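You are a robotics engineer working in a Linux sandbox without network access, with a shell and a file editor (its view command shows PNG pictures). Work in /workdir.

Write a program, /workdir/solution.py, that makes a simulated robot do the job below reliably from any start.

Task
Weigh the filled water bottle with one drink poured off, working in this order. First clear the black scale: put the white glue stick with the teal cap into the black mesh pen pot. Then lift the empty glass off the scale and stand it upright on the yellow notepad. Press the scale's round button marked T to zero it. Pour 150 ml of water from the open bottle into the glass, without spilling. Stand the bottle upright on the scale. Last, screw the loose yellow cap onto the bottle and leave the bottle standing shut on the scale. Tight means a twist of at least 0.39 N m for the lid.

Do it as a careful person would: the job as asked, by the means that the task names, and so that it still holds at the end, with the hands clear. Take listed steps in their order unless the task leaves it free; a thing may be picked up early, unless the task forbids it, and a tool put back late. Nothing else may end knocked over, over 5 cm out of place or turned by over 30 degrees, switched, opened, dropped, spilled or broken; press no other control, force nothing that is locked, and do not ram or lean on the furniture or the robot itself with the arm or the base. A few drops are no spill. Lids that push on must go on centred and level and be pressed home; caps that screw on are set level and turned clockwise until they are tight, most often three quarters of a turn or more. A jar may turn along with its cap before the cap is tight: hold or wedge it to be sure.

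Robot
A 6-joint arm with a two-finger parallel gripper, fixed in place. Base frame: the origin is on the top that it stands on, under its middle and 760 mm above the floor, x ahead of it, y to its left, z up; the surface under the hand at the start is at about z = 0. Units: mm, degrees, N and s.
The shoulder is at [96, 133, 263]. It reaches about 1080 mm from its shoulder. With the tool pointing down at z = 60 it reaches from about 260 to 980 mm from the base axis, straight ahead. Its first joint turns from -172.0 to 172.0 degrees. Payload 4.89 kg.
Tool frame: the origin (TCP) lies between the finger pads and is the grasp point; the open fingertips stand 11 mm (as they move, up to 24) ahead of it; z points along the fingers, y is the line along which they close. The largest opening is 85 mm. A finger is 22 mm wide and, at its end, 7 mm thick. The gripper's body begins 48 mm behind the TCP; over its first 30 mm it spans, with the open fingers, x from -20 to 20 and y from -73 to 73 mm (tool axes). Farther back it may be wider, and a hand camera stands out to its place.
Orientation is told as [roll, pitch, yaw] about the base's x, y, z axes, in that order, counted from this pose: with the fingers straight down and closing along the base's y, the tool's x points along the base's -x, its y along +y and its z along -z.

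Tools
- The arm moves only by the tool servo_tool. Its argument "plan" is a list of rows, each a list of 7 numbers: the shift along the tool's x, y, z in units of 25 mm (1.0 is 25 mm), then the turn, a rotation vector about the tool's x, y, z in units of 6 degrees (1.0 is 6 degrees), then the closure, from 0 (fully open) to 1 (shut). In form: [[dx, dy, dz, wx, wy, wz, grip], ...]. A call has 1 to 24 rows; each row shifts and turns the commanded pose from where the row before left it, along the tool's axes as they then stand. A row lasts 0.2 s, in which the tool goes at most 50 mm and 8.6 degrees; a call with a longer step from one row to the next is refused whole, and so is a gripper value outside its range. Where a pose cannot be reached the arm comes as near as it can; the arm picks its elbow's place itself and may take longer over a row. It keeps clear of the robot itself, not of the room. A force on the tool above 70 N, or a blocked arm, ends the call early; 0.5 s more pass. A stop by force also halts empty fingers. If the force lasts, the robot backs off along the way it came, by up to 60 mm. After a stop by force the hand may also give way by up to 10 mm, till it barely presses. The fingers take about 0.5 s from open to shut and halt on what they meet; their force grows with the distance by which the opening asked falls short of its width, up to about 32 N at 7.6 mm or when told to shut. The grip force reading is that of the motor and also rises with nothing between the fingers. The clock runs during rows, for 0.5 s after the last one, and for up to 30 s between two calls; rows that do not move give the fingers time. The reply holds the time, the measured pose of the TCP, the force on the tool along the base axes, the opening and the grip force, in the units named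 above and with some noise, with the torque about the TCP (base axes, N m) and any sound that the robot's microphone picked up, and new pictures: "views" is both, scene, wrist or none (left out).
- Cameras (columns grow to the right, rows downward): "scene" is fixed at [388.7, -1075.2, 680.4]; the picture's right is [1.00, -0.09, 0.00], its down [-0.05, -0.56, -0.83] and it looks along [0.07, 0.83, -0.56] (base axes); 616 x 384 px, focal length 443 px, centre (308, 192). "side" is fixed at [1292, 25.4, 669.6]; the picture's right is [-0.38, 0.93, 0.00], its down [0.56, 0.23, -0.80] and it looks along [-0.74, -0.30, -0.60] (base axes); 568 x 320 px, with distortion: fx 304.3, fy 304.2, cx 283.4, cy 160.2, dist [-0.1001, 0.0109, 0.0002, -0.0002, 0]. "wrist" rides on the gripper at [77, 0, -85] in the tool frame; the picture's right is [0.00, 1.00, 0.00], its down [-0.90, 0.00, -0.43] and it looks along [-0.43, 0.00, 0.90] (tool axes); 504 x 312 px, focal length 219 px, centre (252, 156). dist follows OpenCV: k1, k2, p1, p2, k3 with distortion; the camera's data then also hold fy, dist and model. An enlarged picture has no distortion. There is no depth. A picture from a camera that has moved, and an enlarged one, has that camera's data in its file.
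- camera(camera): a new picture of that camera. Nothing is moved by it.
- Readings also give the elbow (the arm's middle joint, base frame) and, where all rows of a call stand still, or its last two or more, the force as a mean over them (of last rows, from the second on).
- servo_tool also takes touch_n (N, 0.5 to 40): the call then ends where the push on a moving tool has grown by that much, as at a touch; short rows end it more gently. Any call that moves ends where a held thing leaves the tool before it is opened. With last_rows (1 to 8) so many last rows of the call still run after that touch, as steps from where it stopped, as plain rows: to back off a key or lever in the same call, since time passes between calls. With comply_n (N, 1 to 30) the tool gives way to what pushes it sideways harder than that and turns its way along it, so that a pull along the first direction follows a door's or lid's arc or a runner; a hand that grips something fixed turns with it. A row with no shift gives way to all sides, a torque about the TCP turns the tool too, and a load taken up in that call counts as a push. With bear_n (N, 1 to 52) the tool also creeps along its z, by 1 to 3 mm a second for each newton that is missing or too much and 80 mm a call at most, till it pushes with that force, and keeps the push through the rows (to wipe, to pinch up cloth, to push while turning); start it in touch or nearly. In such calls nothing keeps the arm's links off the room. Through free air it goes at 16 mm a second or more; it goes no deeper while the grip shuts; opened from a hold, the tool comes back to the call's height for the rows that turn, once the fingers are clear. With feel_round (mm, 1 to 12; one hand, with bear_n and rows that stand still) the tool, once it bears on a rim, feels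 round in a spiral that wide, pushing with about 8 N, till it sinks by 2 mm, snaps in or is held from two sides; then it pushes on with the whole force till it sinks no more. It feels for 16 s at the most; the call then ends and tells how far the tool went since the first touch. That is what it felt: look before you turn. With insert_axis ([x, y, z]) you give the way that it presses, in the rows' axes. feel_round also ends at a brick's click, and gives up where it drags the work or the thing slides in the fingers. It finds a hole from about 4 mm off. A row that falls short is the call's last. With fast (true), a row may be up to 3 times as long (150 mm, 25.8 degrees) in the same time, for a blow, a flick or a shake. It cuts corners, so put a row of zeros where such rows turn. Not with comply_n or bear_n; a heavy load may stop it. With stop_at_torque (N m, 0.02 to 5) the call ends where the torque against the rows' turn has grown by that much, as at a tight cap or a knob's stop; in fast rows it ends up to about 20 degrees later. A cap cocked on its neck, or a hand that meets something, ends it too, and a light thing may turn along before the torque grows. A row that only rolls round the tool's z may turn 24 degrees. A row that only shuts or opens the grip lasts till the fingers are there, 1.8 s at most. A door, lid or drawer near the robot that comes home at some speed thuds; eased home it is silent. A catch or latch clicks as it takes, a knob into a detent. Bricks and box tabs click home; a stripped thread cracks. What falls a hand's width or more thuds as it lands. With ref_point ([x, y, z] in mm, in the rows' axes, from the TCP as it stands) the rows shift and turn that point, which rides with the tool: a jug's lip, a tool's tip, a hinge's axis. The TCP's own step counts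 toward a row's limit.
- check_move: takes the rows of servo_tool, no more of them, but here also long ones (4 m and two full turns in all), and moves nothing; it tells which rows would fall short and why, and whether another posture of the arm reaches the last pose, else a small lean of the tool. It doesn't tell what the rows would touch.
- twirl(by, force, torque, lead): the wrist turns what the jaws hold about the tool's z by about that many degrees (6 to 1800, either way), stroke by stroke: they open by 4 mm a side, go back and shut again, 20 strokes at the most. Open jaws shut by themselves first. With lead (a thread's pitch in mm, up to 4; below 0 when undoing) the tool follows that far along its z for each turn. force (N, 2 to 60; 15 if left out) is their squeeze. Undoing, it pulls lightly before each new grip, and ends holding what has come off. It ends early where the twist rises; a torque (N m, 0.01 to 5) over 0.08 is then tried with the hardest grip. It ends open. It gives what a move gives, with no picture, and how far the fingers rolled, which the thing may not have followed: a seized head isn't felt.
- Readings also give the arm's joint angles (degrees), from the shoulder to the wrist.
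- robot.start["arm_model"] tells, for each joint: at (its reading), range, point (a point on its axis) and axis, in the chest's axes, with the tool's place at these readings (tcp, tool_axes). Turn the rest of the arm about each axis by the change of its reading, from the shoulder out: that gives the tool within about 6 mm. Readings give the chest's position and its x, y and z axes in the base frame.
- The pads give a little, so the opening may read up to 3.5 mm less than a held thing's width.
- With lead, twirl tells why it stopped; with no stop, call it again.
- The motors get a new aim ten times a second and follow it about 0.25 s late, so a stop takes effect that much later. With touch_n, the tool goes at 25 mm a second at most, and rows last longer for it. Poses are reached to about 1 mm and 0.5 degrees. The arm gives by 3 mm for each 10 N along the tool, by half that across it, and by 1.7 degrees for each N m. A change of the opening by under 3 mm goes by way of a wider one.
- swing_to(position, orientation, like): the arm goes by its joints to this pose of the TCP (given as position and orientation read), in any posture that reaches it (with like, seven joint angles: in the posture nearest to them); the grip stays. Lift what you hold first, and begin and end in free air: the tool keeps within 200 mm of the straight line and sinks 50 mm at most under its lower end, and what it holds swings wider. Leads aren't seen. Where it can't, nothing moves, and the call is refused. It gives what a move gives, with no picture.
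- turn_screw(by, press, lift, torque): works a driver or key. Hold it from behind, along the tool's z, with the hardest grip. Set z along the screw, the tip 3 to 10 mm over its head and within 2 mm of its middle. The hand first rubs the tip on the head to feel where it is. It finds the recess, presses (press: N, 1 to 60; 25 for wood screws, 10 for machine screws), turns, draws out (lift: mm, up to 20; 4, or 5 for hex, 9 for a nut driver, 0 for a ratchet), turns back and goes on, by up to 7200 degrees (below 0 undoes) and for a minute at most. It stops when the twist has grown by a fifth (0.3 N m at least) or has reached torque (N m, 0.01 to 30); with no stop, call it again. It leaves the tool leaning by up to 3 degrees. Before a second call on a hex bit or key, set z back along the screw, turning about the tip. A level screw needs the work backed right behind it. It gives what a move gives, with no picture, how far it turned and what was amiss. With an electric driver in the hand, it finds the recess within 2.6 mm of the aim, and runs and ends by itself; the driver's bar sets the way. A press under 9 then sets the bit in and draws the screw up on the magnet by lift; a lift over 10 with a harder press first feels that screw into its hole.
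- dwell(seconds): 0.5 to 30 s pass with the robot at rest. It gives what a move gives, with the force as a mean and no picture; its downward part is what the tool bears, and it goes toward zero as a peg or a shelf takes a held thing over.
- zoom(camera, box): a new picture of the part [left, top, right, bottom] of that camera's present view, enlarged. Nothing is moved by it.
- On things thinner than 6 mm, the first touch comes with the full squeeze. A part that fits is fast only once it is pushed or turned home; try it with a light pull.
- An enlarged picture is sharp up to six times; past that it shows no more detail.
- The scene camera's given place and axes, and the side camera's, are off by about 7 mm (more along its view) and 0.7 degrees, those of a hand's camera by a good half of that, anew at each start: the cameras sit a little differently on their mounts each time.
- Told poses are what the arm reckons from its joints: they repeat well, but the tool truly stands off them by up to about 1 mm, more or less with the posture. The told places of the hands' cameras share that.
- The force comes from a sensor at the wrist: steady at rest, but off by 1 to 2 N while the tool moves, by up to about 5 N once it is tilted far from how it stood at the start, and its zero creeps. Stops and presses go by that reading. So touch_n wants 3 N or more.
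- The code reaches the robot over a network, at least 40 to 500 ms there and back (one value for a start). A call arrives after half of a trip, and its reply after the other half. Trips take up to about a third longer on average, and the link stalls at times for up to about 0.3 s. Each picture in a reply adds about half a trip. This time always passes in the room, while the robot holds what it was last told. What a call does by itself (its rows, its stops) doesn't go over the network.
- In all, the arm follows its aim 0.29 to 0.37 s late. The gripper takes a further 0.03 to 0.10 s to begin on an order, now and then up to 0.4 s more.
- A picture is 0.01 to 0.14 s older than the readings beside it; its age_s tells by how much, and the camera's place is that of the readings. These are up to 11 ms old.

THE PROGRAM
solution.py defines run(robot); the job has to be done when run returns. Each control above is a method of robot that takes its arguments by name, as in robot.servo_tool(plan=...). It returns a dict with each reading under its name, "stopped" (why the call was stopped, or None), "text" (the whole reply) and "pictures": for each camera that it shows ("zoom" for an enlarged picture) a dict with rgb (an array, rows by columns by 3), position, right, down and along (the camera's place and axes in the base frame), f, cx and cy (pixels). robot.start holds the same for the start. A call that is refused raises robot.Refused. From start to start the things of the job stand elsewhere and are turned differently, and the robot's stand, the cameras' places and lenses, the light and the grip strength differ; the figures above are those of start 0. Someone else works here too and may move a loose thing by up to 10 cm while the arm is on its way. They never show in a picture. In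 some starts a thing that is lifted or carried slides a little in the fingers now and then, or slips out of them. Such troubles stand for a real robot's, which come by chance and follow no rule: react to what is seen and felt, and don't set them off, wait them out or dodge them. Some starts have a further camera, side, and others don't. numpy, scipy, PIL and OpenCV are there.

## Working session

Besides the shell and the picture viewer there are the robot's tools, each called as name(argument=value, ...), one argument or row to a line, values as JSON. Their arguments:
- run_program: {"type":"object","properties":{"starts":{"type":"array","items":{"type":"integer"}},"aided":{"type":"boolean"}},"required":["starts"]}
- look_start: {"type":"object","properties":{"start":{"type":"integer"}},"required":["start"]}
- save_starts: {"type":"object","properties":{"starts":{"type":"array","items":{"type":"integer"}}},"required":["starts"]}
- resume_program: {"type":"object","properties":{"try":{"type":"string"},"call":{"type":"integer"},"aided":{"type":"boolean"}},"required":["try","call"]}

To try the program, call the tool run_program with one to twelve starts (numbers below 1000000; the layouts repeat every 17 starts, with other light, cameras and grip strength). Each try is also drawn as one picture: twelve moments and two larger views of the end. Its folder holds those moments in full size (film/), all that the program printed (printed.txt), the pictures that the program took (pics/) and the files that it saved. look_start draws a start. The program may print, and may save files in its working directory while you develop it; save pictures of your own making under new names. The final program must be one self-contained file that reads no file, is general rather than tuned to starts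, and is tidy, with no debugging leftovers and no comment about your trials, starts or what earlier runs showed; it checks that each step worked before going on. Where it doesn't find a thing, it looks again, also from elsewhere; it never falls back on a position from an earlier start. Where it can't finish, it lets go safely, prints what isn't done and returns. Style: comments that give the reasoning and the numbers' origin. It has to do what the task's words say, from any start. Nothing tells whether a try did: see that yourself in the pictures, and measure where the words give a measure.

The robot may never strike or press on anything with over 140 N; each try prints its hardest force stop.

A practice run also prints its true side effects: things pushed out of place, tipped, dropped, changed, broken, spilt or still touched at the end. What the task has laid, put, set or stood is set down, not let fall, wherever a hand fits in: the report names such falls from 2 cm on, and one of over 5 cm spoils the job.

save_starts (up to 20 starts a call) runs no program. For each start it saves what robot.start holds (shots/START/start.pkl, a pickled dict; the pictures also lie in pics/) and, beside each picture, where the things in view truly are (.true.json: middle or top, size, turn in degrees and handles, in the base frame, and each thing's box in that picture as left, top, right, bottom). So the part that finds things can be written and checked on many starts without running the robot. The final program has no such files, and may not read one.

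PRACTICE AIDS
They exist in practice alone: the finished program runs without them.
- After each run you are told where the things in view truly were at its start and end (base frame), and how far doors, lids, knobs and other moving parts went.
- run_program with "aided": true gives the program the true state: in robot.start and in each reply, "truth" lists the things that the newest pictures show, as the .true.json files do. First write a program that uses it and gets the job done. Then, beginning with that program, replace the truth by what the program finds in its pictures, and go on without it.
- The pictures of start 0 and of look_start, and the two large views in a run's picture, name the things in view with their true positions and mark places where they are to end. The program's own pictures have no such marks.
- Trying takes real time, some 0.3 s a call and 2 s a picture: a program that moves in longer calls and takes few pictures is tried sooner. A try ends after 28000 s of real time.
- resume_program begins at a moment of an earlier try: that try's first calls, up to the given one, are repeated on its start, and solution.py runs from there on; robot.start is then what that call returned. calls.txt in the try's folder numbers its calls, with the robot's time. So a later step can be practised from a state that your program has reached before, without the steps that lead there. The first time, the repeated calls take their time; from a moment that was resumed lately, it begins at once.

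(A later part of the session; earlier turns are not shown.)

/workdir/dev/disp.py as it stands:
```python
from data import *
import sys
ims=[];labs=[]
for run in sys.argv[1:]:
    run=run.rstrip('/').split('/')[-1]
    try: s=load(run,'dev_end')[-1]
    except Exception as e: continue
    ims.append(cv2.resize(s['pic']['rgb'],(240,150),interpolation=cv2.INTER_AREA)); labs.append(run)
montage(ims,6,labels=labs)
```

run_program(
  starts=[31,19,4,10],
  aided=true,
)

```text
start 31: the program ran to its end; ended at 891 s after 382 calls; force stops 0; side effects: none; picture: runs/024_start31/film.png
truly, at the start (base frame, mm): glue stick middle [625.0, -219.0, 67.0], turned 16.0 degrees; empty pen pot middle [1025.0, -347.0, 49.0], turned -91.0 degrees; tumbler middle [568.0, -319.0, 64.0], turned -13.0 degrees; small notepad middle [825.0, -85.0, 4.0], turned 3.0 degrees; kitchen scale tare button middle [655.0, -401.0, 19.0], slid to -0.0 (shut 0.0, open 2.0); water bottle middle [406.0, -395.0, 107.0], turned -162.0 degrees; kitchen scale pan top [600.0, -297.0, 18.0], turned 0.0 degrees; well done stamp middle [410.0, -140.0, 35.0], turned 14.0 degrees; thank you stamp middle [415.0, -70.0, 35.0], turned -27.0 degrees
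truly, at the end (base frame, mm): glue stick middle [1017.0, -342.0, 53.0], turned -144.0 degrees; empty pen pot middle [1024.0, -346.0, 49.0], turned -91.0 degrees; tumbler middle [822.0, -93.0, 54.0], turned 24.0 degrees; small notepad middle [825.0, -85.0, 4.0], turned 3.0 degrees; kitchen scale tare button middle [655.0, -401.0, 19.0], slid to -0.0 (shut 0.0, open 2.0); water bottle middle [600.0, -297.0, 125.0], turned -176.0 degrees; kitchen scale pan top [600.0, -297.0, 18.0], turned 0.0 degrees; lid middle [600.0, -297.0, 228.0], turned 133.0 degrees; kitchen scale middle [600.0, -315.0, 9.0], turned 0.0 degrees; well done stamp middle [410.0, -140.0, 35.0], turned 14.0 degrees
truly, parts that move: kitchen scale tare button slides from 0 (shut) to 2 (open) mm: -0 at the start, -0 to 1.5 on the way, -0 at the end; desk lamp switch slides from 0 (shut) to 2 (open) mm: -0 at the start, -0 to -0 on the way, -0 at the end; spray bottle trigger turns from 0 (shut) to 20 (open) degrees: -0 at the start, -0 to -0 on the way, -0 at the end
Trouble: what was held has left the fingers
Trouble: what was held has left the fingers
Trouble: what was held has left the fingers
Trouble: what was held has left the fingers
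All done.

start 19: the program ran to its end; ended at 502 s after 281 calls; force stops 0; side effects: none; picture: runs/024_start19/film.png
truly, at the start (base frame, mm): glue stick middle [614.0, -277.0, 67.0], turned 170.0 degrees; empty pen pot middle [936.0, -315.0, 49.0], turned 48.0 degrees; tumbler middle [559.0, -374.0, 64.0], turned -172.0 degrees; small notepad middle [795.0, -282.0, 4.0], turned -4.0 degrees; kitchen scale tare button middle [655.0, -451.0, 19.0], slid to -0.0 (shut 0.0, open 2.0); water bottle middle [331.0, -295.0, 107.0], turned -157.0 degrees; kitchen scale pan top [600.0, -347.0, 18.0], turned 0.0 degrees; purple flower stamp middle [371.0, -8.0, 26.0], turned 75.0 degrees; blue moon stamp middle [319.0, 8.0, 26.0], turned 50.0 degrees; stamp tray middle [320.0, 0.0, 9.0], turned 0.0 degrees; thank you stamp middle [415.0, -120.0, 35.0], turned -27.0 degrees; orange sun stamp middle [267.0, -8.0, 26.0], turned 25.0 degrees
truly, at the end (base frame, mm): glue stick middle [923.0, -319.0, 53.0], turned 28.0 degrees; empty pen pot middle [932.0, -316.0, 49.0], turned 49.0 degrees; tumbler middle [794.0, -293.0, 54.0], turned -174.0 degrees; small notepad middle [795.0, -282.0, 4.0], turned -4.0 degrees; kitchen scale tare button middle [655.0, -451.0, 19.0], slid to -0.0 (shut 0.0, open 2.0); water bottle middle [600.0, -347.0, 125.0], turned 167.0 degrees; kitchen scale pan top [600.0, -347.0, 18.0], turned 0.0 degrees; lid middle [600.0, -347.0, 228.0], turned 139.0 degrees; kitchen scale middle [600.0, -365.0, 9.0], turned 0.0 degrees; well done stamp middle [410.0, -190.0, 35.0], turned 14.0 degrees
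truly, parts that move: kitchen scale tare button slides from 0 (shut) to 2 (open) mm: -0 at the start, -0 to 1.4 on the way, -0 at the end; spray bottle trigger turns from 0 (shut) to 20 (open) degrees: -0 at the start, -0 to -0 on the way, -0 at the end; desk lamp switch slides from 0 (shut) to 2 (open) mm: -0 at the start, -0 to -0 on the way, -0 at the end
Trouble: what was held has left the fingers
Trouble: what was held has left the fingers
All done.

start 4: the program ran to its end; ended at 670 s after 303 calls; force stops 0; side effects: none; picture: runs/024_start4/film.png
truly, at the start (base frame, mm): glue stick middle [688.0, -345.0, 67.0], turned -126.0 degrees; empty pen pot middle [1069.0, -378.0, 49.0], turned 31.0 degrees; tumbler middle [640.0, -249.0, 64.0], turned 74.0 degrees; small notepad middle [875.0, -85.0, 4.0], turned 3.0 degrees; water bottle middle [166.0, -307.0, 107.0], turned -105.0 degrees; kitchen scale pan top [650.0, -297.0, 18.0], turned 0.0 degrees; purple flower stamp middle [421.0, 42.0, 26.0], turned 75.0 degrees; thank you stamp middle [465.0, -70.0, 35.0], turned -27.0 degrees; blank sheet middle [675.0, -35.0, 0.0], its own corners [[570.0, -183.0, 0.0], [780.0, -184.0, 0.0], [780.0, 113.0, 0.0], [570.0, 113.0, 0.0]], 100% lying open; pen middle [700.0, 160.0, 5.0], turned 4.0 degrees
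truly, at the end (base frame, mm): glue stick middle [1081.0, -380.0, 53.0], turned 79.0 degrees; empty pen pot middle [1069.0, -378.0, 49.0], turned 31.0 degrees; tumbler middle [876.0, -95.0, 54.0], turned 91.0 degrees; small notepad middle [875.0, -85.0, 4.0], turned 3.0 degrees; kitchen scale tare button middle [705.0, -401.0, 19.0], slid to -0.0 (shut 0.0, open 2.0); water bottle middle [651.0, -298.0, 125.0], turned -169.0 degrees; kitchen scale pan top [650.0, -297.0, 18.0], turned 0.0 degrees; lid middle [651.0, -298.0, 228.0], turned 139.0 degrees; kitchen scale middle [650.0, -315.0, 9.0], turned 0.0 degrees; well done stamp middle [460.0, -140.0, 35.0], turned 14.0 degrees
truly, parts that move: kitchen scale tare button slides from 0 (shut) to 2 (open) mm: -0 at the start, -0 to 1.6 on the way, -0 at the end; spray bottle trigger turns from 0 (shut) to 20 (open) degrees: -0 at the start, -0 to -0 on the way, -0 at the end; desk lamp switch slides from 0 (shut) to 2 (open) mm: -0 at the start, -0 to -0 on the way, -0 at the end
Trouble: what was held has left the fingers
Trouble: what was held has left the fingers
Trouble: what was held has left the fingers
All done.

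start 10: the program ran to its end; ended at 506 s after 258 calls; force stops 0; side effects: none; picture: runs/024_start10/film.png
truly, at the start (base frame, mm): glue stick middle [596.0, -241.0, 67.0], turned -121.0 degrees; empty pen pot middle [747.0, -290.0, 49.0], turned 90.0 degrees; tumbler middle [552.0, -358.0, 64.0], turned 107.0 degrees; small notepad middle [825.0, -85.0, 4.0], turned 3.0 degrees; kitchen scale tare button middle [655.0, -401.0, 19.0], slid to -0.0 (shut 0.0, open 2.0); water bottle middle [316.0, -243.0, 107.0], turned 49.0 degrees; kitchen scale pan top [600.0, -297.0, 18.0], turned 0.0 degrees
truly, at the end (base frame, mm): glue stick middle [751.0, -267.0, 53.0], turned -95.0 degrees; empty pen pot middle [747.0, -290.0, 49.0], turned 90.0 degrees; tumbler middle [826.0, -96.0, 54.0], turned 165.0 degrees; small notepad middle [825.0, -85.0, 4.0], turned 3.0 degrees; kitchen scale tare button middle [655.0, -401.0, 19.0], slid to -0.0 (shut 0.0, open 2.0); water bottle middle [598.0, -293.0, 125.0], turned 21.0 degrees; kitchen scale pan top [600.0, -297.0, 18.0], turned 0.0 degrees; lid middle [598.0, -293.0, 228.0], turned 79.0 degrees; kitchen scale middle [600.0, -315.0, 9.0], turned 0.0 degrees; well done stamp middle [410.0, -140.0, 35.0], turned 14.0 degrees
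truly, parts that move: kitchen scale tare button slides from 0 (shut) to 2 (open) mm: -0 at the start, -0 to 1.5 on the way, -0 at the end; spray bottle trigger turns from 0 (shut) to 20 (open) degrees: -0 at the start, -0 to -0 on the way, -0 at the end; desk lamp switch slides from 0 (shut) to 2 (open) mm: -0 at the start, -0 to -0 on the way, -0 at the end
Trouble: what was held has left the fingers
Trouble: what was held has left the fingers
All done.
```

```bash
cd /workdir/dev; python3 summ.py ../runs/024* | grep -v 'after.*sv\|^   touch' | cut -c1-170; for r in ../runs/024*; do echo == $r; grep -h 'INJECT\|# plan \(stick\|glass\|cap\)\|tilt \(90\|180\) turn\|# touch\|teal' $r/log.txt | cut -c1-130 | sed 's/False/F/g; s/True/T/g'; done; python3 disp.py ../runs/02[34]*
```

```text
== ../runs/024_start10
    # saw pad [819.3, -94.9, 0.0] belief 1.81 err [-6.3, 0.6, 0.0] after 35 48.5 s
   51 104.0 sv  1 p 727,-283.5,259.4 o 16.8,-9.8,-33 F -0.15,-1.09,0.94 M 0.17,0.04,0.07 w 38.9 0.1 | heard: thud
   # TROUBLE Dropped what was held has left the fingers
   95 178.9 sv  1 p 783.8,-115.9,235.2 o -50.8,-21.6,4.1 F 2.66,0.65,0.15 M -0.04,0.16,-0.23 w 85.3 0.0 | heard: thud
   # TROUBLE Dropped what was held has left the fingers
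   249 491.2 sv  8 p 595.8,-290.9,259.8 o 1.3,0.4,37.6 F 0.3,-0.1,0.2 M 0.01,0.06,0 w 14.4 0.2 | stopped in row 8: the held thing left the tool; the commanded pose is now
   twist 0.22 0.36 0.42 0.45 | dw 0.99 0.82 1.31 2.4 2.88 3.01 2.69 | 256 505.2 
== ../runs/024_start19
   51 92.9 sv  1 p 662.4,-282.4,259.8 o -13.5,-15.5,-49.3 F 0.39,-0.04,0.38 M 0.03,0.06,-0.06 w 38.9 0.1 | heard: thud
   # TROUBLE Dropped what was held has left the fingers
   # TROUBLE Dropped what was held has left the fingers
   272 488.5 sv  8 p 596.3,-344.8,259.4 o 1.2,0.4,33.4 F 1,-0.8,1 M 0.05,0.07,-0.01 w 15.1 0.0 | stopped in row 8: the held thing left the tool; the commanded pose is now
   twist 0.22 0.33 0.41 0.44 | dw 0.46 1.3 -4.12 -3.83 -3.41 -3.15 -2.91 | 279 502.1 
== ../runs/024_start31
    # saw pad [821.3, -99.7, 0.0] belief 1.73 err [-4.3, -4.2, 0.0] after 35 62.3 s
   51 122.8 sv  1 p 752.2,-249.2,181.9 o 2.9,-22.2,-40 F -0.05,-0.56,-0.82 M 0.02,-0.02,-0.01 w 39.1 0.1 | heard: thud
   # TROUBLE Dropped what was held has left the fingers
   95 221.8 sv  19 p 784.4,-226.5,259.4 o -27.2,0.1,77.9 F -0.1,-1.2,-0.3 M 0.07,-0.05,0.04 w 22.4 0.1 | heard: thud stopped in row 19: the held thing left the tool; the 
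   # TROUBLE Dropped what was held has left the fingers
   # TROUBLE Dropped what was held has left the fingers
    # saw glass [755.4, -147.4, 0.0] belief 1.13 err [-4.6, -0.4, 3.0] after 206 469.1
    # saw glass [769.1, -151.3, 0.0] belief 1.26 err [9.1, -4.3, 3.0] after 212 495.5
   296 700.0 sv  14 p 371.7,-329.7,221.7 o 0.2,0.1,57.9 F -0.8,0,0.5 M -0.02,-0.09,0 w 28.3 0.1 | heard: thud stopped in row 14: the held thing left the tool; the command
   # TROUBLE Dropped what was held has left the fingers
   373 872.3 sv  8 p 596.3,-294.5,259.5 o 1.1,0.4,37.5 F 0,-0.4,1.3 M -0.01,-0.07,-0.01 w 15.2 0.5 | stopped in row 8: the held thing left the tool; the commanded pose is
   twist 0.24 0.4 0.43 0.44 | dw -0.76 -0.76 -3.58 -2.62 -2.68 -2.67 -2.12 | 380 889.2 
== ../runs/024_start4
   51 117.5 sv  1 p 856.2,-327.2,212 o 12.9,50.3,-153.6 F -0.38,-1.1,1.61 M 0.07,0.14,0.09 w 38.8 0.1 | heard: thud
   # TROUBLE Dropped what was held has left the fingers
   100 226.1 sv  22 p 1040.7,-377.3,146.1 o 0,-55.1,0 F 0.4,-0.7,1.7 M 0.08,0.25,0.11 w 21.7 0.1 | heard: thud stopped in row 22: the held thing left the tool; the comman
   # TROUBLE Dropped what was held has left the fingers
   # TROUBLE Dropped what was held has left the fingers
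   294 651.9 sv  8 p 647.4,-296.4,260 o 1.1,0.2,39.3 F 0.6,0.3,1 M -0.09,-0.02,0.01 w 15.2 0.1 | stopped in row 8: the held thing left the tool; the commanded pose is now
   twist 0.26 0.38 0.54 0.46 | dw 1.79 1.44 -2.02 -1.28 -0.96 -0.83 -0.77 -0.69 | 301 668.4 
== ../runs/024_start10
# plan stick (0, 10, 11.5, 0.0, F, F, 0) [-40, -30] None
# INJECT stick [726.9, -283.6, 259.5]
# teal T
# plan glass (15, 14.0, 0, 2.5, F, F, 0) [-50, -10] None
# INJECT glass [783.8, -115.8, 235.0]
# plan glass (15, 14.0, 0, 2.5, F, F, 0) [-20, -20] None
# touch 0.1
# touch 3.0
# plan cap (0, 0, 0, 0, F, F, 0) [80, 110] None
# touch -0.4
# touch 0.43
== ../runs/024_start19
# plan stick (15, 10, 11.5, 2.5, F, F, 0) [-60, -20] None
# INJECT stick [662.4, -282.3, 259.8]
# teal F
# saw stick [577.3, -317.6, 18.0] belief 1.34 tilt 90 turn 194.68 err [-0.7, 0.4, 1.0]
# plan stick (45, 4, 20.0, 6.0, F, F, 180) [0, 20] None
# saw stick [576.0, -318.2, 18.0] belief 1.78 tilt 90 turn 194.91 err [-2.0, -0.2, 1.0]
# saw stick [576.3, -318.3, 18.0] belief 1.78 tilt 90 turn 194.6 err [-1.7, -0.3, 1.0]
# touch -1.24
# teal T
# plan glass (0, 14.0, 0, 0.0, F, F, 0) [-50, -30] None
# INJECT glass [693.0, -341.8, 122.1]
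# plan glass (0, 14.0, 0, 0.0, F, F, 0) [-30, -30] None
# touch 0.2
# touch 1.4
# plan cap (0, 0, 0, 0, F, F, 0) [20, 110] None
# touch -0.2
# touch -0.17
== ../runs/024_start31
# plan stick (30, 10, 11.5, 5.0, F, F, 0) [-50, -20] None
# INJECT stick [752.2, -249.2, 181.8]
# teal F
# saw stick [712.7, -179.2, 0.0] belief 1.56 tilt 90 turn 121.22 err [0.7, -0.2, 0.0]
# plan stick (55, 2, 20.0, 1.6666666666666667, F, F, 0) [0, 20] None
# saw stick [712.6, -179.6, 0.0] belief 1.72 tilt 90 turn 121.51 err [0.6, -0.6, 0.0]
# saw stick [712.8, -179.3, 0.0] belief 1.73 tilt 90 turn 121.59 err [0.8, -0.3, 0.0]
# teal F
# saw stick [853.8, -295.1, 0.0] belief 1.51 tilt 90 turn 89.68 err [0.8, -1.1, 4.0]
# plan stick none
# plan stick (90, 29.099999999999998, 20.0, 0.0, T, F, 0) [0, -110] (array([825.87008, -95.23136,   8.     ]), -110, 90)
# saw stick [853.5, -291.4, 0.0] belief 1.64 tilt 90 turn 89.0 err [0.5, 2.6, 4.0]
# saw stick [853.4, -291.6, 0.0] belief 1.73 tilt 90 turn 89.01 err [0.4, 2.4, 4.0]
# touch -0.3
# plan stick (45, 4, 20.0, 0.0, F, F, 0) [0, -40] None
# saw stick [825.0, -92.1, 8.0] belief 1.7 tilt 90 turn -109.76 err [-0.0, -0.1, 2.0]
# saw stick [825.0, -91.5, 8.0] belief 1.69 tilt 90 turn -109.95 err [0.0, 0.5, 2.0]
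# touch 0.06
# teal T
# plan glass (15, 14.0, 0, 2.5, F, F, 0) [-50, -20] None
# INJECT glass [777.5, -121.9, 129.5]
# plan glass (15, 14.0, 0, 2.5, F, F, 0) [-20, -20] None
# touch 0.1
# touch -0.1
# plan cap (0, 0, 0, 0, F, F, 0) [20, 110] None
# plan cap (0, 0, 0, 0, F, F, 0) [60, 110] None
# touch 1.9
# touch -0.07
== ../runs/024_start4
# plan stick (55, 2, 11.5, 9.166666666666666, T, F, 0) [70, -10] None
# INJECT stick [856.1, -327.2, 211.9]
# teal F
# saw stick [861.3, -444.4, 0.0] belief 1.49 tilt 90 turn 273.28 err [0.3, -1.4, 0.0]
# plan stick (55, 2, 20.0, 7.666666666666667, F, F, 180) [0, 0] None
# saw stick [861.1, -445.0, 0.0] belief 1.62 tilt 90 turn 272.0 err [0.1, -2.0, 0.0]
# saw stick [861.3, -445.5, 0.0] belief 1.6 tilt 90 turn 272.07 err [0.3, -2.5, 0.0]
# teal T
# plan glass (15, 14.0, 0, 2.5, F, F, 0) [-40, -20] None
# INJECT glass [840.9, -97.9, 133.7]
# plan glass (15, 14.0, 0, 2.5, F, F, 0) [-20, -20] None
# touch 1.1
# touch 1.6
# plan cap (0, 0, 0, 0, F, F, 0) [30, 120] None
# touch -0.6
# touch 0.03
```

View /workdir/v/m.png

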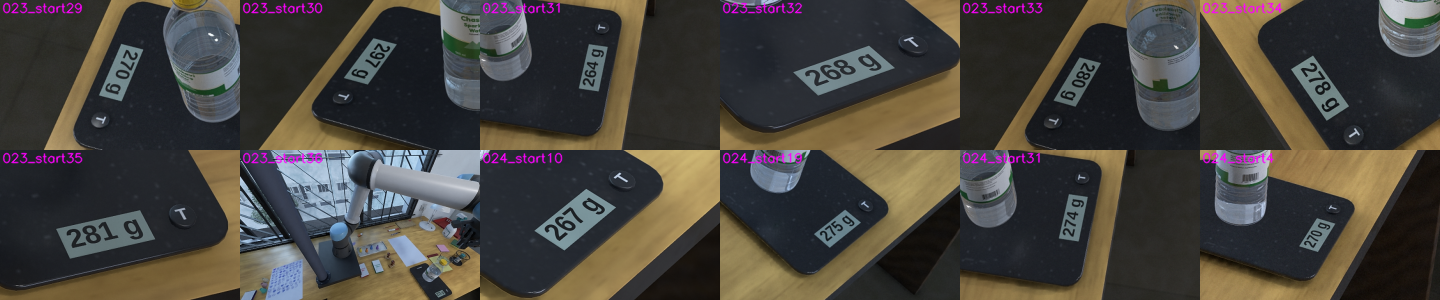

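```bash
cd /workdir/runs; awk '/STEP pour/{f=1} /STEP close/{f=0} f' 023_start30/log.txt | grep -v picture | cut -c1-150 | sed -n '1,2p;9,60p'; for r in 023* 024*; do echo $r $(grep -h '^# water' $r/log.txt | tail -1) $(grep -h 'plan bottle' $r/log.txt | head -1 | sed 's/.*) \[/[/') $(grep -h '^# in hand' $r/log.txt | cut -c11- | tr '\n' ';'); done
```

```text
# STEP pour cpu 43.39 MB 330
# plan bottle (70, 95.0, 0, 0) [-100, (-20, 90), -40]
# saw bottle [249.8, -425.0, 0.0] belief 2.68
115 196.0 sv  4 p 257.4,-381,144.6 o 0,70.2,79.9 F 3.4,-2.6,2.1 M 0.41,0.13,-0.47 w 84.4 0.2
116 199.5 sv touch_n=5 14 p 249.9,-424.9,117.6 o 0.9,69.8,80.7 F 3.1,-2.4,1.9 M 0.39,0.14,-0.42 w 84.4 0.1
117 201.3 sv  1 p 250.2,-424.4,118.3 o 0.5,70,80.4 F 3.48,-2.12,2.3 M 0.39,0.13,-0.51 w 58.1 42.6
118 203.6 sv  8 p 249.3,-425.8,162.9 o 0.5,69.9,80.5 F 3.2,-2.6,-2.4 M 0.35,0.14,-0.47 w 58.1 42.6
# in hand 95.0 70.5
120 208.8 sv  22 p 746.7,-236.2,185.6 o -0.9,70.2,159.5 F 2.5,-2.7,-2.4 M 0.22,0.33,0.28 w 58.1 43.9
# saw glass [873.9, -146.1, 8.0] belief 1.71
# in hand 93.5 57.5
124 212.7 sv  14 p 840.8,-237,168.4 o 33.4,52.7,-172.5 F 2.8,-1.2,-2.7 M 0.23,0.28,-0.04 w 58.1 44.2
125 216.2 sv  14 p 839.2,-241.2,127.5 o 74.5,22.6,-145.6 F 3.9,-2.7,-1.4 M 0.57,0.28,-0.14 w 58.1 43.4
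# in hand 76.0 65.5
127 218.5 sv  7 p 844.3,-228.5,126.1 o 80.6,19.7,-136.2 F 3.9,-2.9,-1 M 0.58,0.33,-0.03 w 58.1 43.5
128 220.0 dw seconds=1  p 844.3,-228.6,126.1 o 80.6,19.7,-136.2 F 3.64,-3,-1.29 M 0.54,0.31,-0.02 w 58.1 44.1
129 224.1 sv  17 p 843.3,-229.5,123.2 o 84.1,12.7,-135.2 F 4.2,-3.3,-1.9 M 0.51,0.18,-0.03 w 58.1 43.7
130 228.2 sv  17 p 843.7,-230,128.6 o 88,5,-134.6 F 3.8,-3.4,-1.3 M 0.45,0.19,0.02 w 58.1 43.7
131 229.8 dw seconds=1  p 843.7,-230,128.7 o 88,5,-134.6 F 3.9,-3.75,-1.13 M 0.43,0.19,-0.02 w 58.1 43.8
132 231.7 sv  6 p 843.7,-230.1,129 o 87.8,4.5,-134.6 F 3.8,-3.7,-0.6 M 0.47,0.25,0.02 w 58.1 43.6
133 233.3 dw seconds=1  p 843.7,-230.1,128.9 o 87.8,4.5,-134.6 F 4.04,-3.6,-0.55 M 0.44,0.23,0.02 w 58.1 43.9
134 235.0 sv  5 p 843.7,-229.3,128.8 o 87.9,4.1,-134.6 F 3.8,-3.8,-0.9 M 0.42,0.18,0.05 w 58.1 43.9
135 236.5 dw seconds=1  p 843.7,-229.3,128.8 o 87.9,4.1,-134.6 F 3.95,-3.81,-0.44 M 0.43,0.2,0.03 w 58.1 43.8
136 245.1 dw seconds=8  p 843.7,-229.3,128.8 o 87.9,4.1,-134.6 F 3.97,-4.09,-0.29 M 0.42,0.22,0.07 w 58.1 43.7
137 247.4 sv  8 p 843.4,-228.6,126.2 o 80.7,19.9,-136.2 F 4.1,-3.2,-0.7 M 0.47,0.26,-0.02 w 58.1 44.2
138 248.9 dw seconds=1  p 843.5,-228.5,126.3 o 80.7,19.9,-136.2 F 3.81,-3.17,-0.58 M 0.48,0.26,0 w 58.1 43.6
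139 253.8 sv  21 p 841.3,-235,181.6 o 0.6,65.4,160.7 F 2.6,-1.8,-1 M 0.21,0.35,0.12 w 58.1 43.5
140 256.6 sv  10 p 744.6,-237.2,201.7 o -0.7,65.5,159.4 F 2.7,-2,-0.8 M 0.21,0.4,0.16 w 58.1 43.7
# saw glass [873.4, -146.0, 8.0] belief 1.91
# water 126.14 lighter 0.71
# STEP stand_bottle cpu 44.96 MB 330
# plan bottle (np.float64(65.5), np.float64(76.0), 0, 0) [-40]
143 259.5 sv  8 p 649.8,-347,199.9 o -0.3,65.5,139.7 F 3.1,-1.8,-1.3 M 0.23,0.34,-0.05 w 58.1 43.7
# in hand 79.0 63.5
145 261.1 sv  4 p 650.5,-347.4,185.8 o 0.7,65.3,140.6 F 3.2,-2.4,-0.9 M 0.29,0.37,0 w 58.1 43.3
146 263.6 sv touch_n=3.5 9 p 650.2,-346.9,163.1 o -0.3,65.6,139.7 F 3.3,-2.1,-0.8 M 0.29,0.39,-0.03 w 58.1 43.5
147 266.2 sv touch_n=3.5 14 p 650.2,-346.6,154.3 o -0.3,65.5,139.7 F 3.8,-1.9,-1.1 M 0.25,0.4,-0.08 w 58.1 44.2 | stopped in row 10: the force on the 
# touch -0.7
148 267.3 sv  1 p 650.2,-346.6,154.3 o -0.3,65.6,139.7 F 3.17,-1.77,1.13 M 0.28,0.4,-0.08 w 84.4 0.0
149 272.2 sv  21 p 590.3,-297.1,320.3 o -0.3,65.5,139.7 F 3.4,-1.9,1.5 M 0.24,0.35,-0.05 w 84.4 0.0
# saw bottle [646.6, -341.0, 18.0] belief 1.98
023_start29 # water 0.0 lighter 1.46 [80, (70, -90), 70] 94.5 70.0;94.5 70.0;94.0 70.5;92.5 73.0;
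023_start30 # water 126.14 lighter 0.71 [-100, (-20, 90), -40] 95.0 70.5;93.5 57.5;76.0 65.5;79.0 63.5;
023_start31 # water 145.42 lighter 1.14 [-60, (0, 90), -40] 96.0 69.5;96.0 69.5;92.0 65.5;91.5 65.5;
023_start32 # water 147.24 lighter 1.22 [120, (50, -90), 70] 94.5 71.5;97.0 69.0;97.5 68.5;96.0 70.0;
023_start33 # water 135.64 lighter 1.34 [80, (50, -90), 80] 93.5 71.5;93.5 71.0;93.5 71.5;93.0 71.5;
023_start34 # water 136.8 lighter 1.07 [-110, (-30, 90), -40] 98.0 67.0;93.5 70.5;94.5 70.0;94.5 70.0;
023_start35 # water 135.92 lighter 1.31 [-80, (-10, 90), -40] 96.5 68.0;95.5 69.0;97.5 67.5;95.5 69.0;
023_start36 # water 146.85 lighter 1.05 [-90, (-20, 90), -40] 95.0 70.5;96.0 69.5;96.0 69.5;96.0 69.5;
024_start10 # water 151.74 lighter 1.38 [-80, (-60, 90), -70] None 85.5 78.0;86.0 77.5;82.5 81.0;84.5 78.5;
024_start19 # water 143.45 lighter 1.21 [-90, (-60, 90), -70] None 95.0 69.5;94.0 70.5;93.5 71.0;94.5 70.0;
024_start31 # water 148.16 lighter 1.46 [-70, (-10, 90), -30] None 96.0 69.0;96.5 68.5;96.5 69.0;96.5 68.5;
024_start4 # water 151.22 lighter 1.33 [100, (80, -90), 80] None 103.5 64.0;95.0 70.0;94.5 70.5;94.0 69.0;
```

```bash
cd /workdir/dev; cat data.py vz.py | head -90
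```

```text
import pickle,glob,os,re,cv2,numpy as np
NAMES = dict(stick='glue stick', pot='empty pen pot', glass='tumbler', pad='small notepad', bottle='water bottle', cap='lid', scale='kitchen scale')
def load(run, tags=None):
    d=run if '/' in run else '/workdir/runs/'+run
    S=pickle.load(open(d+'/shots.pkl','rb'))
    F=sorted(glob.glob(d+'/pics/*.png'),key=lambda f:int(os.path.basename(f).split('_')[0]))
    F=[f for f in F if not os.path.basename(f).startswith('000_')]
    assert len(F)==len(S),(len(F),len(S))
    out=[]
    for s,f in zip(S,F):
        s['file']=f
        if tags is None or re.fullmatch(tags,s['tag']):
            s['pic']['rgb']=cv2.imread(f)[:,:,::-1].copy(); out.append(s)
    return out
def montage(imgs,cols,path='/workdir/v/m.png',scale=1,labels=None):
    imgs=[np.dstack([i]*3) if i.ndim==2 else i for i in imgs]
    imgs=[cv2.resize(np.clip(i,0,255).astype(np.uint8),None,fx=scale,fy=scale,interpolation=cv2.INTER_AREA if scale<1 else cv2.INTER_CUBIC) if scale!=1 else np.clip(i,0,255).astype(np.uint8) for i in imgs]
    h=max(i.shape[0] for i in imgs); w=max(i.shape[1] for i in imgs)
    M=np.zeros((h*((len(imgs)+cols-1)//cols),w*cols,3),np.uint8)
    for k,i in enumerate(imgs):
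        y,x=k//cols*h,k%cols*w; M[y:y+i.shape[0],x:x+i.shape[1]]=i
        if labels: cv2.putText(M,str(labels[k]),(x+2,y+12),cv2.FONT_HERSHEY_SIMPLEX,.42,(255,0,255),1,cv2.LINE_AA)
    cv2.imwrite(path,M[:,:,::-1])
from scipy.spatial.transform import Rotation as Ro
RUNS=['013_start0','012_start1']+['013_start%d'%i for i in range(2,9)]
REF=pickle.load(open('/workdir/dev/refcal.pkl','rb')) if os.path.exists('/workdir/dev/refcal.pkl') else {}
def truecam(run,p):
    x=REF[run]; R=np.array([p['right'],p['down'],p['along']],float).T
    return np.array(p['position'])+R@x[:3], R@Ro.from_rotvec(x[3:6],degrees=True).as_matrix()
def tfoot(s,name):
    t=s['truth'][NAMES[name]]; return np.array([t['centre'][0],t['centre'][1],t['foot_top_z'][0]],float)
np.set_printoptions(linewidth=200,suppress=True)
_tf=tfoot
def tfoot(s,name):
    if name=='scale' and 'kitchen scale pan' in s['truth']: return np.array(s['truth']['kitchen scale pan']['top'])-[0,18,18]
    return _tf(s,name)
# offline harness: loads the sources into one namespace
from data import *
import glob as _g
def NOTE(*a): pass
def LOG(*a): pass
for _f in sorted(_g.glob('/workdir/dev/src/*.py')): exec(compile(open(_f).read(),_f,'exec'))
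NOMINAL=(np.array([77,0,-84.1]),np.array([[0,1,0],[-.9029,0,-.4299],[-.4299,0,.9029]]).T)
def refmount(run):
    x=REF[run]; return NOMINAL[0]+NOMINAL[1]@x[:3], NOMINAL[1]@Ro.from_rotvec(x[3:6],degrees=True).as_matrix()
def tool_of(s):
    if 'exact' in s: return s['pose']
    p=s['pic']; R=np.array([p['right'],p['down'],p['along']],float).T
    U,_,V=np.linalg.svd(R@NOMINAL[1].T); return s['pose'][0],U@V
def mkview(s):
    v=View(s['pic'],tool_of(s)); v.s=s; return v
class FakeArm: width=85.2
def mkeye(mount=NOMINAL,wood=None):
    e=Eye.__new__(Eye); e.arm=FakeArm(); e.room=Room(); e.mount=mount; e.wood=wood; return e
def prep(eye,v,load=()):
    eye.arm.width=v.s['width']; return eye.prepared(v,load)
def mountvec(m): return np.r_[NOMINAL[1].T@(m[0]-NOMINAL[0]),Ro.from_matrix(NOMINAL[1].T@m[1]).as_rotvec(degrees=True)]
I3=np.eye(3)[None]
def draw(v,shape,foot,axes=None,k=1,img=None,col=(255,0,0),colours=True):
    if img is None: img=cv2.resize(v.rgb,None,fx=k,fy=k,interpolation=cv2.INTER_CUBIC) if k!=1 else v.rgb.copy()
    ax=I3 if axes is None else axes[None]
    p,w,wt=shape.place(shape.edges,v,np.array([foot],float),ax)
    for u in v.project(p)[0]: cv2.circle(img,tuple(((u+.5)*k).astype(int).tolist()),1,col,-1)
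    if colours:
      for name,marks in shape.colours.items():
        p,w,wt=shape.place(marks,v,np.array([foot],float),ax)
        for u,x in zip(v.project(p)[0],wt[0]): cv2.circle(img,tuple(((u+.5)*k).astype(int).tolist()),1,(0,255,0) if x>0 else (0,0,255),-1)
    return img
def tpos(s,name):
    f=tfoot(s,name)
    if name=='pad': f=f-10.5*heading(s['truth'][NAMES['pad']]['yaw']+90)
    return f
```

```bash
cd /workdir/dev; ls -la . src; cat build.sh; wc -l src/*.py
```

```text
.:
total 6540
drwxr-xr-x 6 agent agent    4096 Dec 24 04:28 .
drwxr-xr-x 8 agent agent    4096 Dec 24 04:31 ..
-rw-r--r-- 1 agent agent    4141 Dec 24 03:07 a.out
-rw-r--r-- 1 agent agent     880 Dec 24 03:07 b.out
-rw-r--r-- 1 agent agent    2464 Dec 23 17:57 base0.py
-rwxr-xr-x 1 agent agent     275 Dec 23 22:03 build.sh
-rw-r--r-- 1 agent agent      42 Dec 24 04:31 cfg_.py
-rw-r--r-- 1 agent agent    2196 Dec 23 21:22 data.py
-rw-r--r-- 1 agent agent    2508 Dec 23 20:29 devlog.py
-rw-r--r-- 1 agent agent     308 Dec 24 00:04 disp.py
-rw-r--r-- 1 agent agent    1572 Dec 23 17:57 e1.py
-rw-r--r-- 1 agent agent    1244 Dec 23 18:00 e2.py
-rw-r--r-- 1 agent agent    2933 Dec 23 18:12 e3.py
-rw-r--r-- 1 agent agent    2992 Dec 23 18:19 e4.py
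-rw-r--r-- 1 agent agent    1801 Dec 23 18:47 e5.py
-rw-r--r-- 1 agent agent    1327 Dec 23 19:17 e6.py
-rw-r--r-- 1 agent agent    1509 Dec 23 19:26 e7.py
-rw-r--r-- 1 agent agent    1544 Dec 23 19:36 e8.py
-rw-r--r-- 1 agent agent    7623 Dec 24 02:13 e_1.py
-rw-r--r-- 1 agent agent    1165 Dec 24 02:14 e_2.py
-rw-r--r-- 1 agent agent   16693 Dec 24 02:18 e_3.py
-rw-r--r-- 1 agent agent    3361 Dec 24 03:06 e_4.py
-rw-r--r-- 1 agent agent     971 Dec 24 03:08 e_5.py
-rw-r--r-- 1 agent agent    1803 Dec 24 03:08 e_6.py
-rw-r--r-- 1 agent agent     321 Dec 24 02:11 ed.py
-rw-r--r-- 1 agent agent     794 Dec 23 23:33 exp_head.py
-rw-r--r-- 1 agent agent    4078 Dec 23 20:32 eye_truth.py
-rw-r--r-- 1 agent agent 6290632 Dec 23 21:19 favg.pkl
-rw-r--r-- 1 agent agent    6787 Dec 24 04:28 hooks.py
-rw-r--r-- 1 agent agent    1532 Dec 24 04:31 inj.py
-rw-r--r-- 1 agent agent    1176 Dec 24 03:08 mkresume.py
-rw-r--r-- 1 agent agent    1383 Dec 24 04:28 offl.py
-rw-r--r-- 1 agent agent    2611 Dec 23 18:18 pourlib.py
-rw-r--r-- 1 agent agent   13094 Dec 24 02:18 r_.py
-rw-r--r-- 1 agent agent    1112 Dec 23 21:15 refcal.pkl
-rw-r--r-- 1 agent agent    2986 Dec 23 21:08 refcal.py
-rw-r--r-- 1 agent agent     171 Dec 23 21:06 s1.py
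-rw-r--r-- 1 agent agent     565 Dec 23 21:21 s10.py
-rw-r--r-- 1 agent agent    1104 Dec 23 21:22 s11.py
-rw-r--r-- 1 agent agent     687 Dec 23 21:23 s12.py
-rw-r--r-- 1 agent agent    1803 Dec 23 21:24 s13.py
-rw-r--r-- 1 agent agent     895 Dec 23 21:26 s14.py
-rw-r--r-- 1 agent agent     643 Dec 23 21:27 s15.py
-rw-r--r-- 1 agent agent     770 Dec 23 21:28 s16.py
-rw-r--r-- 1 agent agent    1388 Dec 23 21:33 s17.py
-rw-r--r-- 1 agent agent     734 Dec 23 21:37 s18.py
-rw-r--r-- 1 agent agent    1370 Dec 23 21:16 s2.py
-rw-r--r-- 1 agent agent    1019 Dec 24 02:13 s20.py
-rw-r--r-- 1 agent agent     748 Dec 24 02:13 s21.py
-rw-r--r-- 1 agent agent     727 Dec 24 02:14 s22.py
-rw-r--r-- 1 agent agent    1115 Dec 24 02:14 s23.py
-rw-r--r-- 1 agent agent     866 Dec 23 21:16 s3.py
-rw-r--r-- 1 agent agent     440 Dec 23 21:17 s4.py
-rw-r--r-- 1 agent agent    2200 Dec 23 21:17 s5.py
-rw-r--r-- 1 agent agent     786 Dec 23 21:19 s6.py
-rw-r--r-- 1 agent agent    1800 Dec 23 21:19 s7.py
-rw-r--r-- 1 agent agent    2384 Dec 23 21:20 s8.py
-rw-r--r-- 1 agent agent    1606 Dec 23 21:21 s9.py
-rw-r--r-- 1 agent agent     662 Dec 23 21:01 slides.py
drwxr-xr-x 2 agent agent    4096 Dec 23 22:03 src
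drwxr-xr-x 2 agent agent    4096 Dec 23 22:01 src_old3
drwxr-xr-x 2 agent agent    4096 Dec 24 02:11 src_old4
drwxr-xr-x 2 agent agent    4096 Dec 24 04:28 src_old5
-rw-r--r-- 1 agent agent    1618 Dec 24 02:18 summ.py
-rw-r--r-- 1 agent agent    1179 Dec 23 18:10 t1.py
-rw-r--r-- 1 agent agent     988 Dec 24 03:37 t10.py
-rw-r--r-- 1 agent agent     541 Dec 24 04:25 t11.py
-rw-r--r-- 1 agent agent     515 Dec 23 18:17 t2.py
-rw-r--r-- 1 agent agent    1226 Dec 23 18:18 t3.py
-rw-r--r-- 1 agent agent    5532 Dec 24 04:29 t4.out
-rw-r--r-- 1 agent agent     984 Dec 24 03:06 t4.py
-rw-r--r-- 1 agent agent     557 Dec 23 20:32 t5.py
-rw-r--r-- 1 agent agent     660 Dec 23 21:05 t6.py
-rw-r--r-- 1 agent agent     517 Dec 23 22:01 t7.py
-rw-r--r-- 1 agent agent    1934 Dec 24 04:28 t8.py
-rw-r--r-- 1 agent agent     542 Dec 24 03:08 t9.py
-rw-r--r-- 1 agent agent     763 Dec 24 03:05 tr.py
-rw-r--r-- 1 agent agent    1492 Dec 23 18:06 tri.py
-rw-r--r-- 1 agent agent     887 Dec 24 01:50 tw.py
-rw-r--r-- 1 agent agent     612 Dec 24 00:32 v1.py
-rw-r--r-- 1 agent agent     689 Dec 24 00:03 v2.py
-rw-r--r-- 1 agent agent     695 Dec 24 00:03 v3.py
-rw-r--r-- 1 agent agent     970 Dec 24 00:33 v4.py
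-rw-r--r-- 1 agent agent     490 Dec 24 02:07 v5.py
-rw-r--r-- 1 agent agent     297 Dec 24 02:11 v6.py
-rw-r--r-- 1 agent agent    1865 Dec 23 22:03 vz.py
-rw-r--r-- 1 agent agent    1848 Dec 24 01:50 x1.py
-rw-r--r-- 1 agent agent    2613 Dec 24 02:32 x2.py
-rw-r--r-- 1 agent agent     104 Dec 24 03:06 x3.py

src:
total 128
drwxr-xr-x 2 agent agent  4096 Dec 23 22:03 .
drwxr-xr-x 6 agent agent  4096 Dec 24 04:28 ..
-rw-r--r-- 1 agent agent  2469 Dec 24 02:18 10_geometry.py
-rw-r--r-- 1 agent agent  1950 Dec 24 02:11 15_things.py
-rw-r--r-- 1 agent agent  5295 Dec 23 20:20 20_kin.py
-rw-r--r-- 1 agent agent  4842 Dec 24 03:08 25_room.py
-rw-r--r-- 1 agent agent 10568 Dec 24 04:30 27_paths.py
-rw-r--r-- 1 agent agent 10360 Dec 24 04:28 28_ways.py
-rw-r--r-- 1 agent agent  4655 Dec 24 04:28 30_arm.py
-rw-r--r-- 1 agent agent  4767 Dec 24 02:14 40_views.py
-rw-r--r-- 1 agent agent 12357 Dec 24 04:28 42_shapes.py
-rw-r--r-- 1 agent agent  3736 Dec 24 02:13 44_stereo.py
-rw-r--r-- 1 agent agent 11448 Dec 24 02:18 46_eye.py
-rw-r--r-- 1 agent agent 10714 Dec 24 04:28 50_porter.py
-rw-r--r-- 1 agent agent  9865 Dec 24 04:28 60_job.py
#!/bin/bash
# usage: build.sh dev|final [extra hook files]
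cd /workdir/dev
if [ "$1" = final ]; then cat src/*.py > ../solution.py
else shift; cat src/*.py hooks.py "$@" > ../solution.py; fi
python3 -m py_compile ../solution.py && wc -l ../solution.py; rm -rf ../__pycache__
   85 src/10_geometry.py
   34 src/15_things.py
   99 src/20_kin.py
   89 src/25_room.py
  206 src/27_paths.py
  218 src/28_ways.py
  108 src/30_arm.py
   96 src/40_views.py
  229 src/42_shapes.py
   64 src/44_stereo.py
  220 src/46_eye.py
  220 src/50_porter.py
  231 src/60_job.py
 1899 total
```

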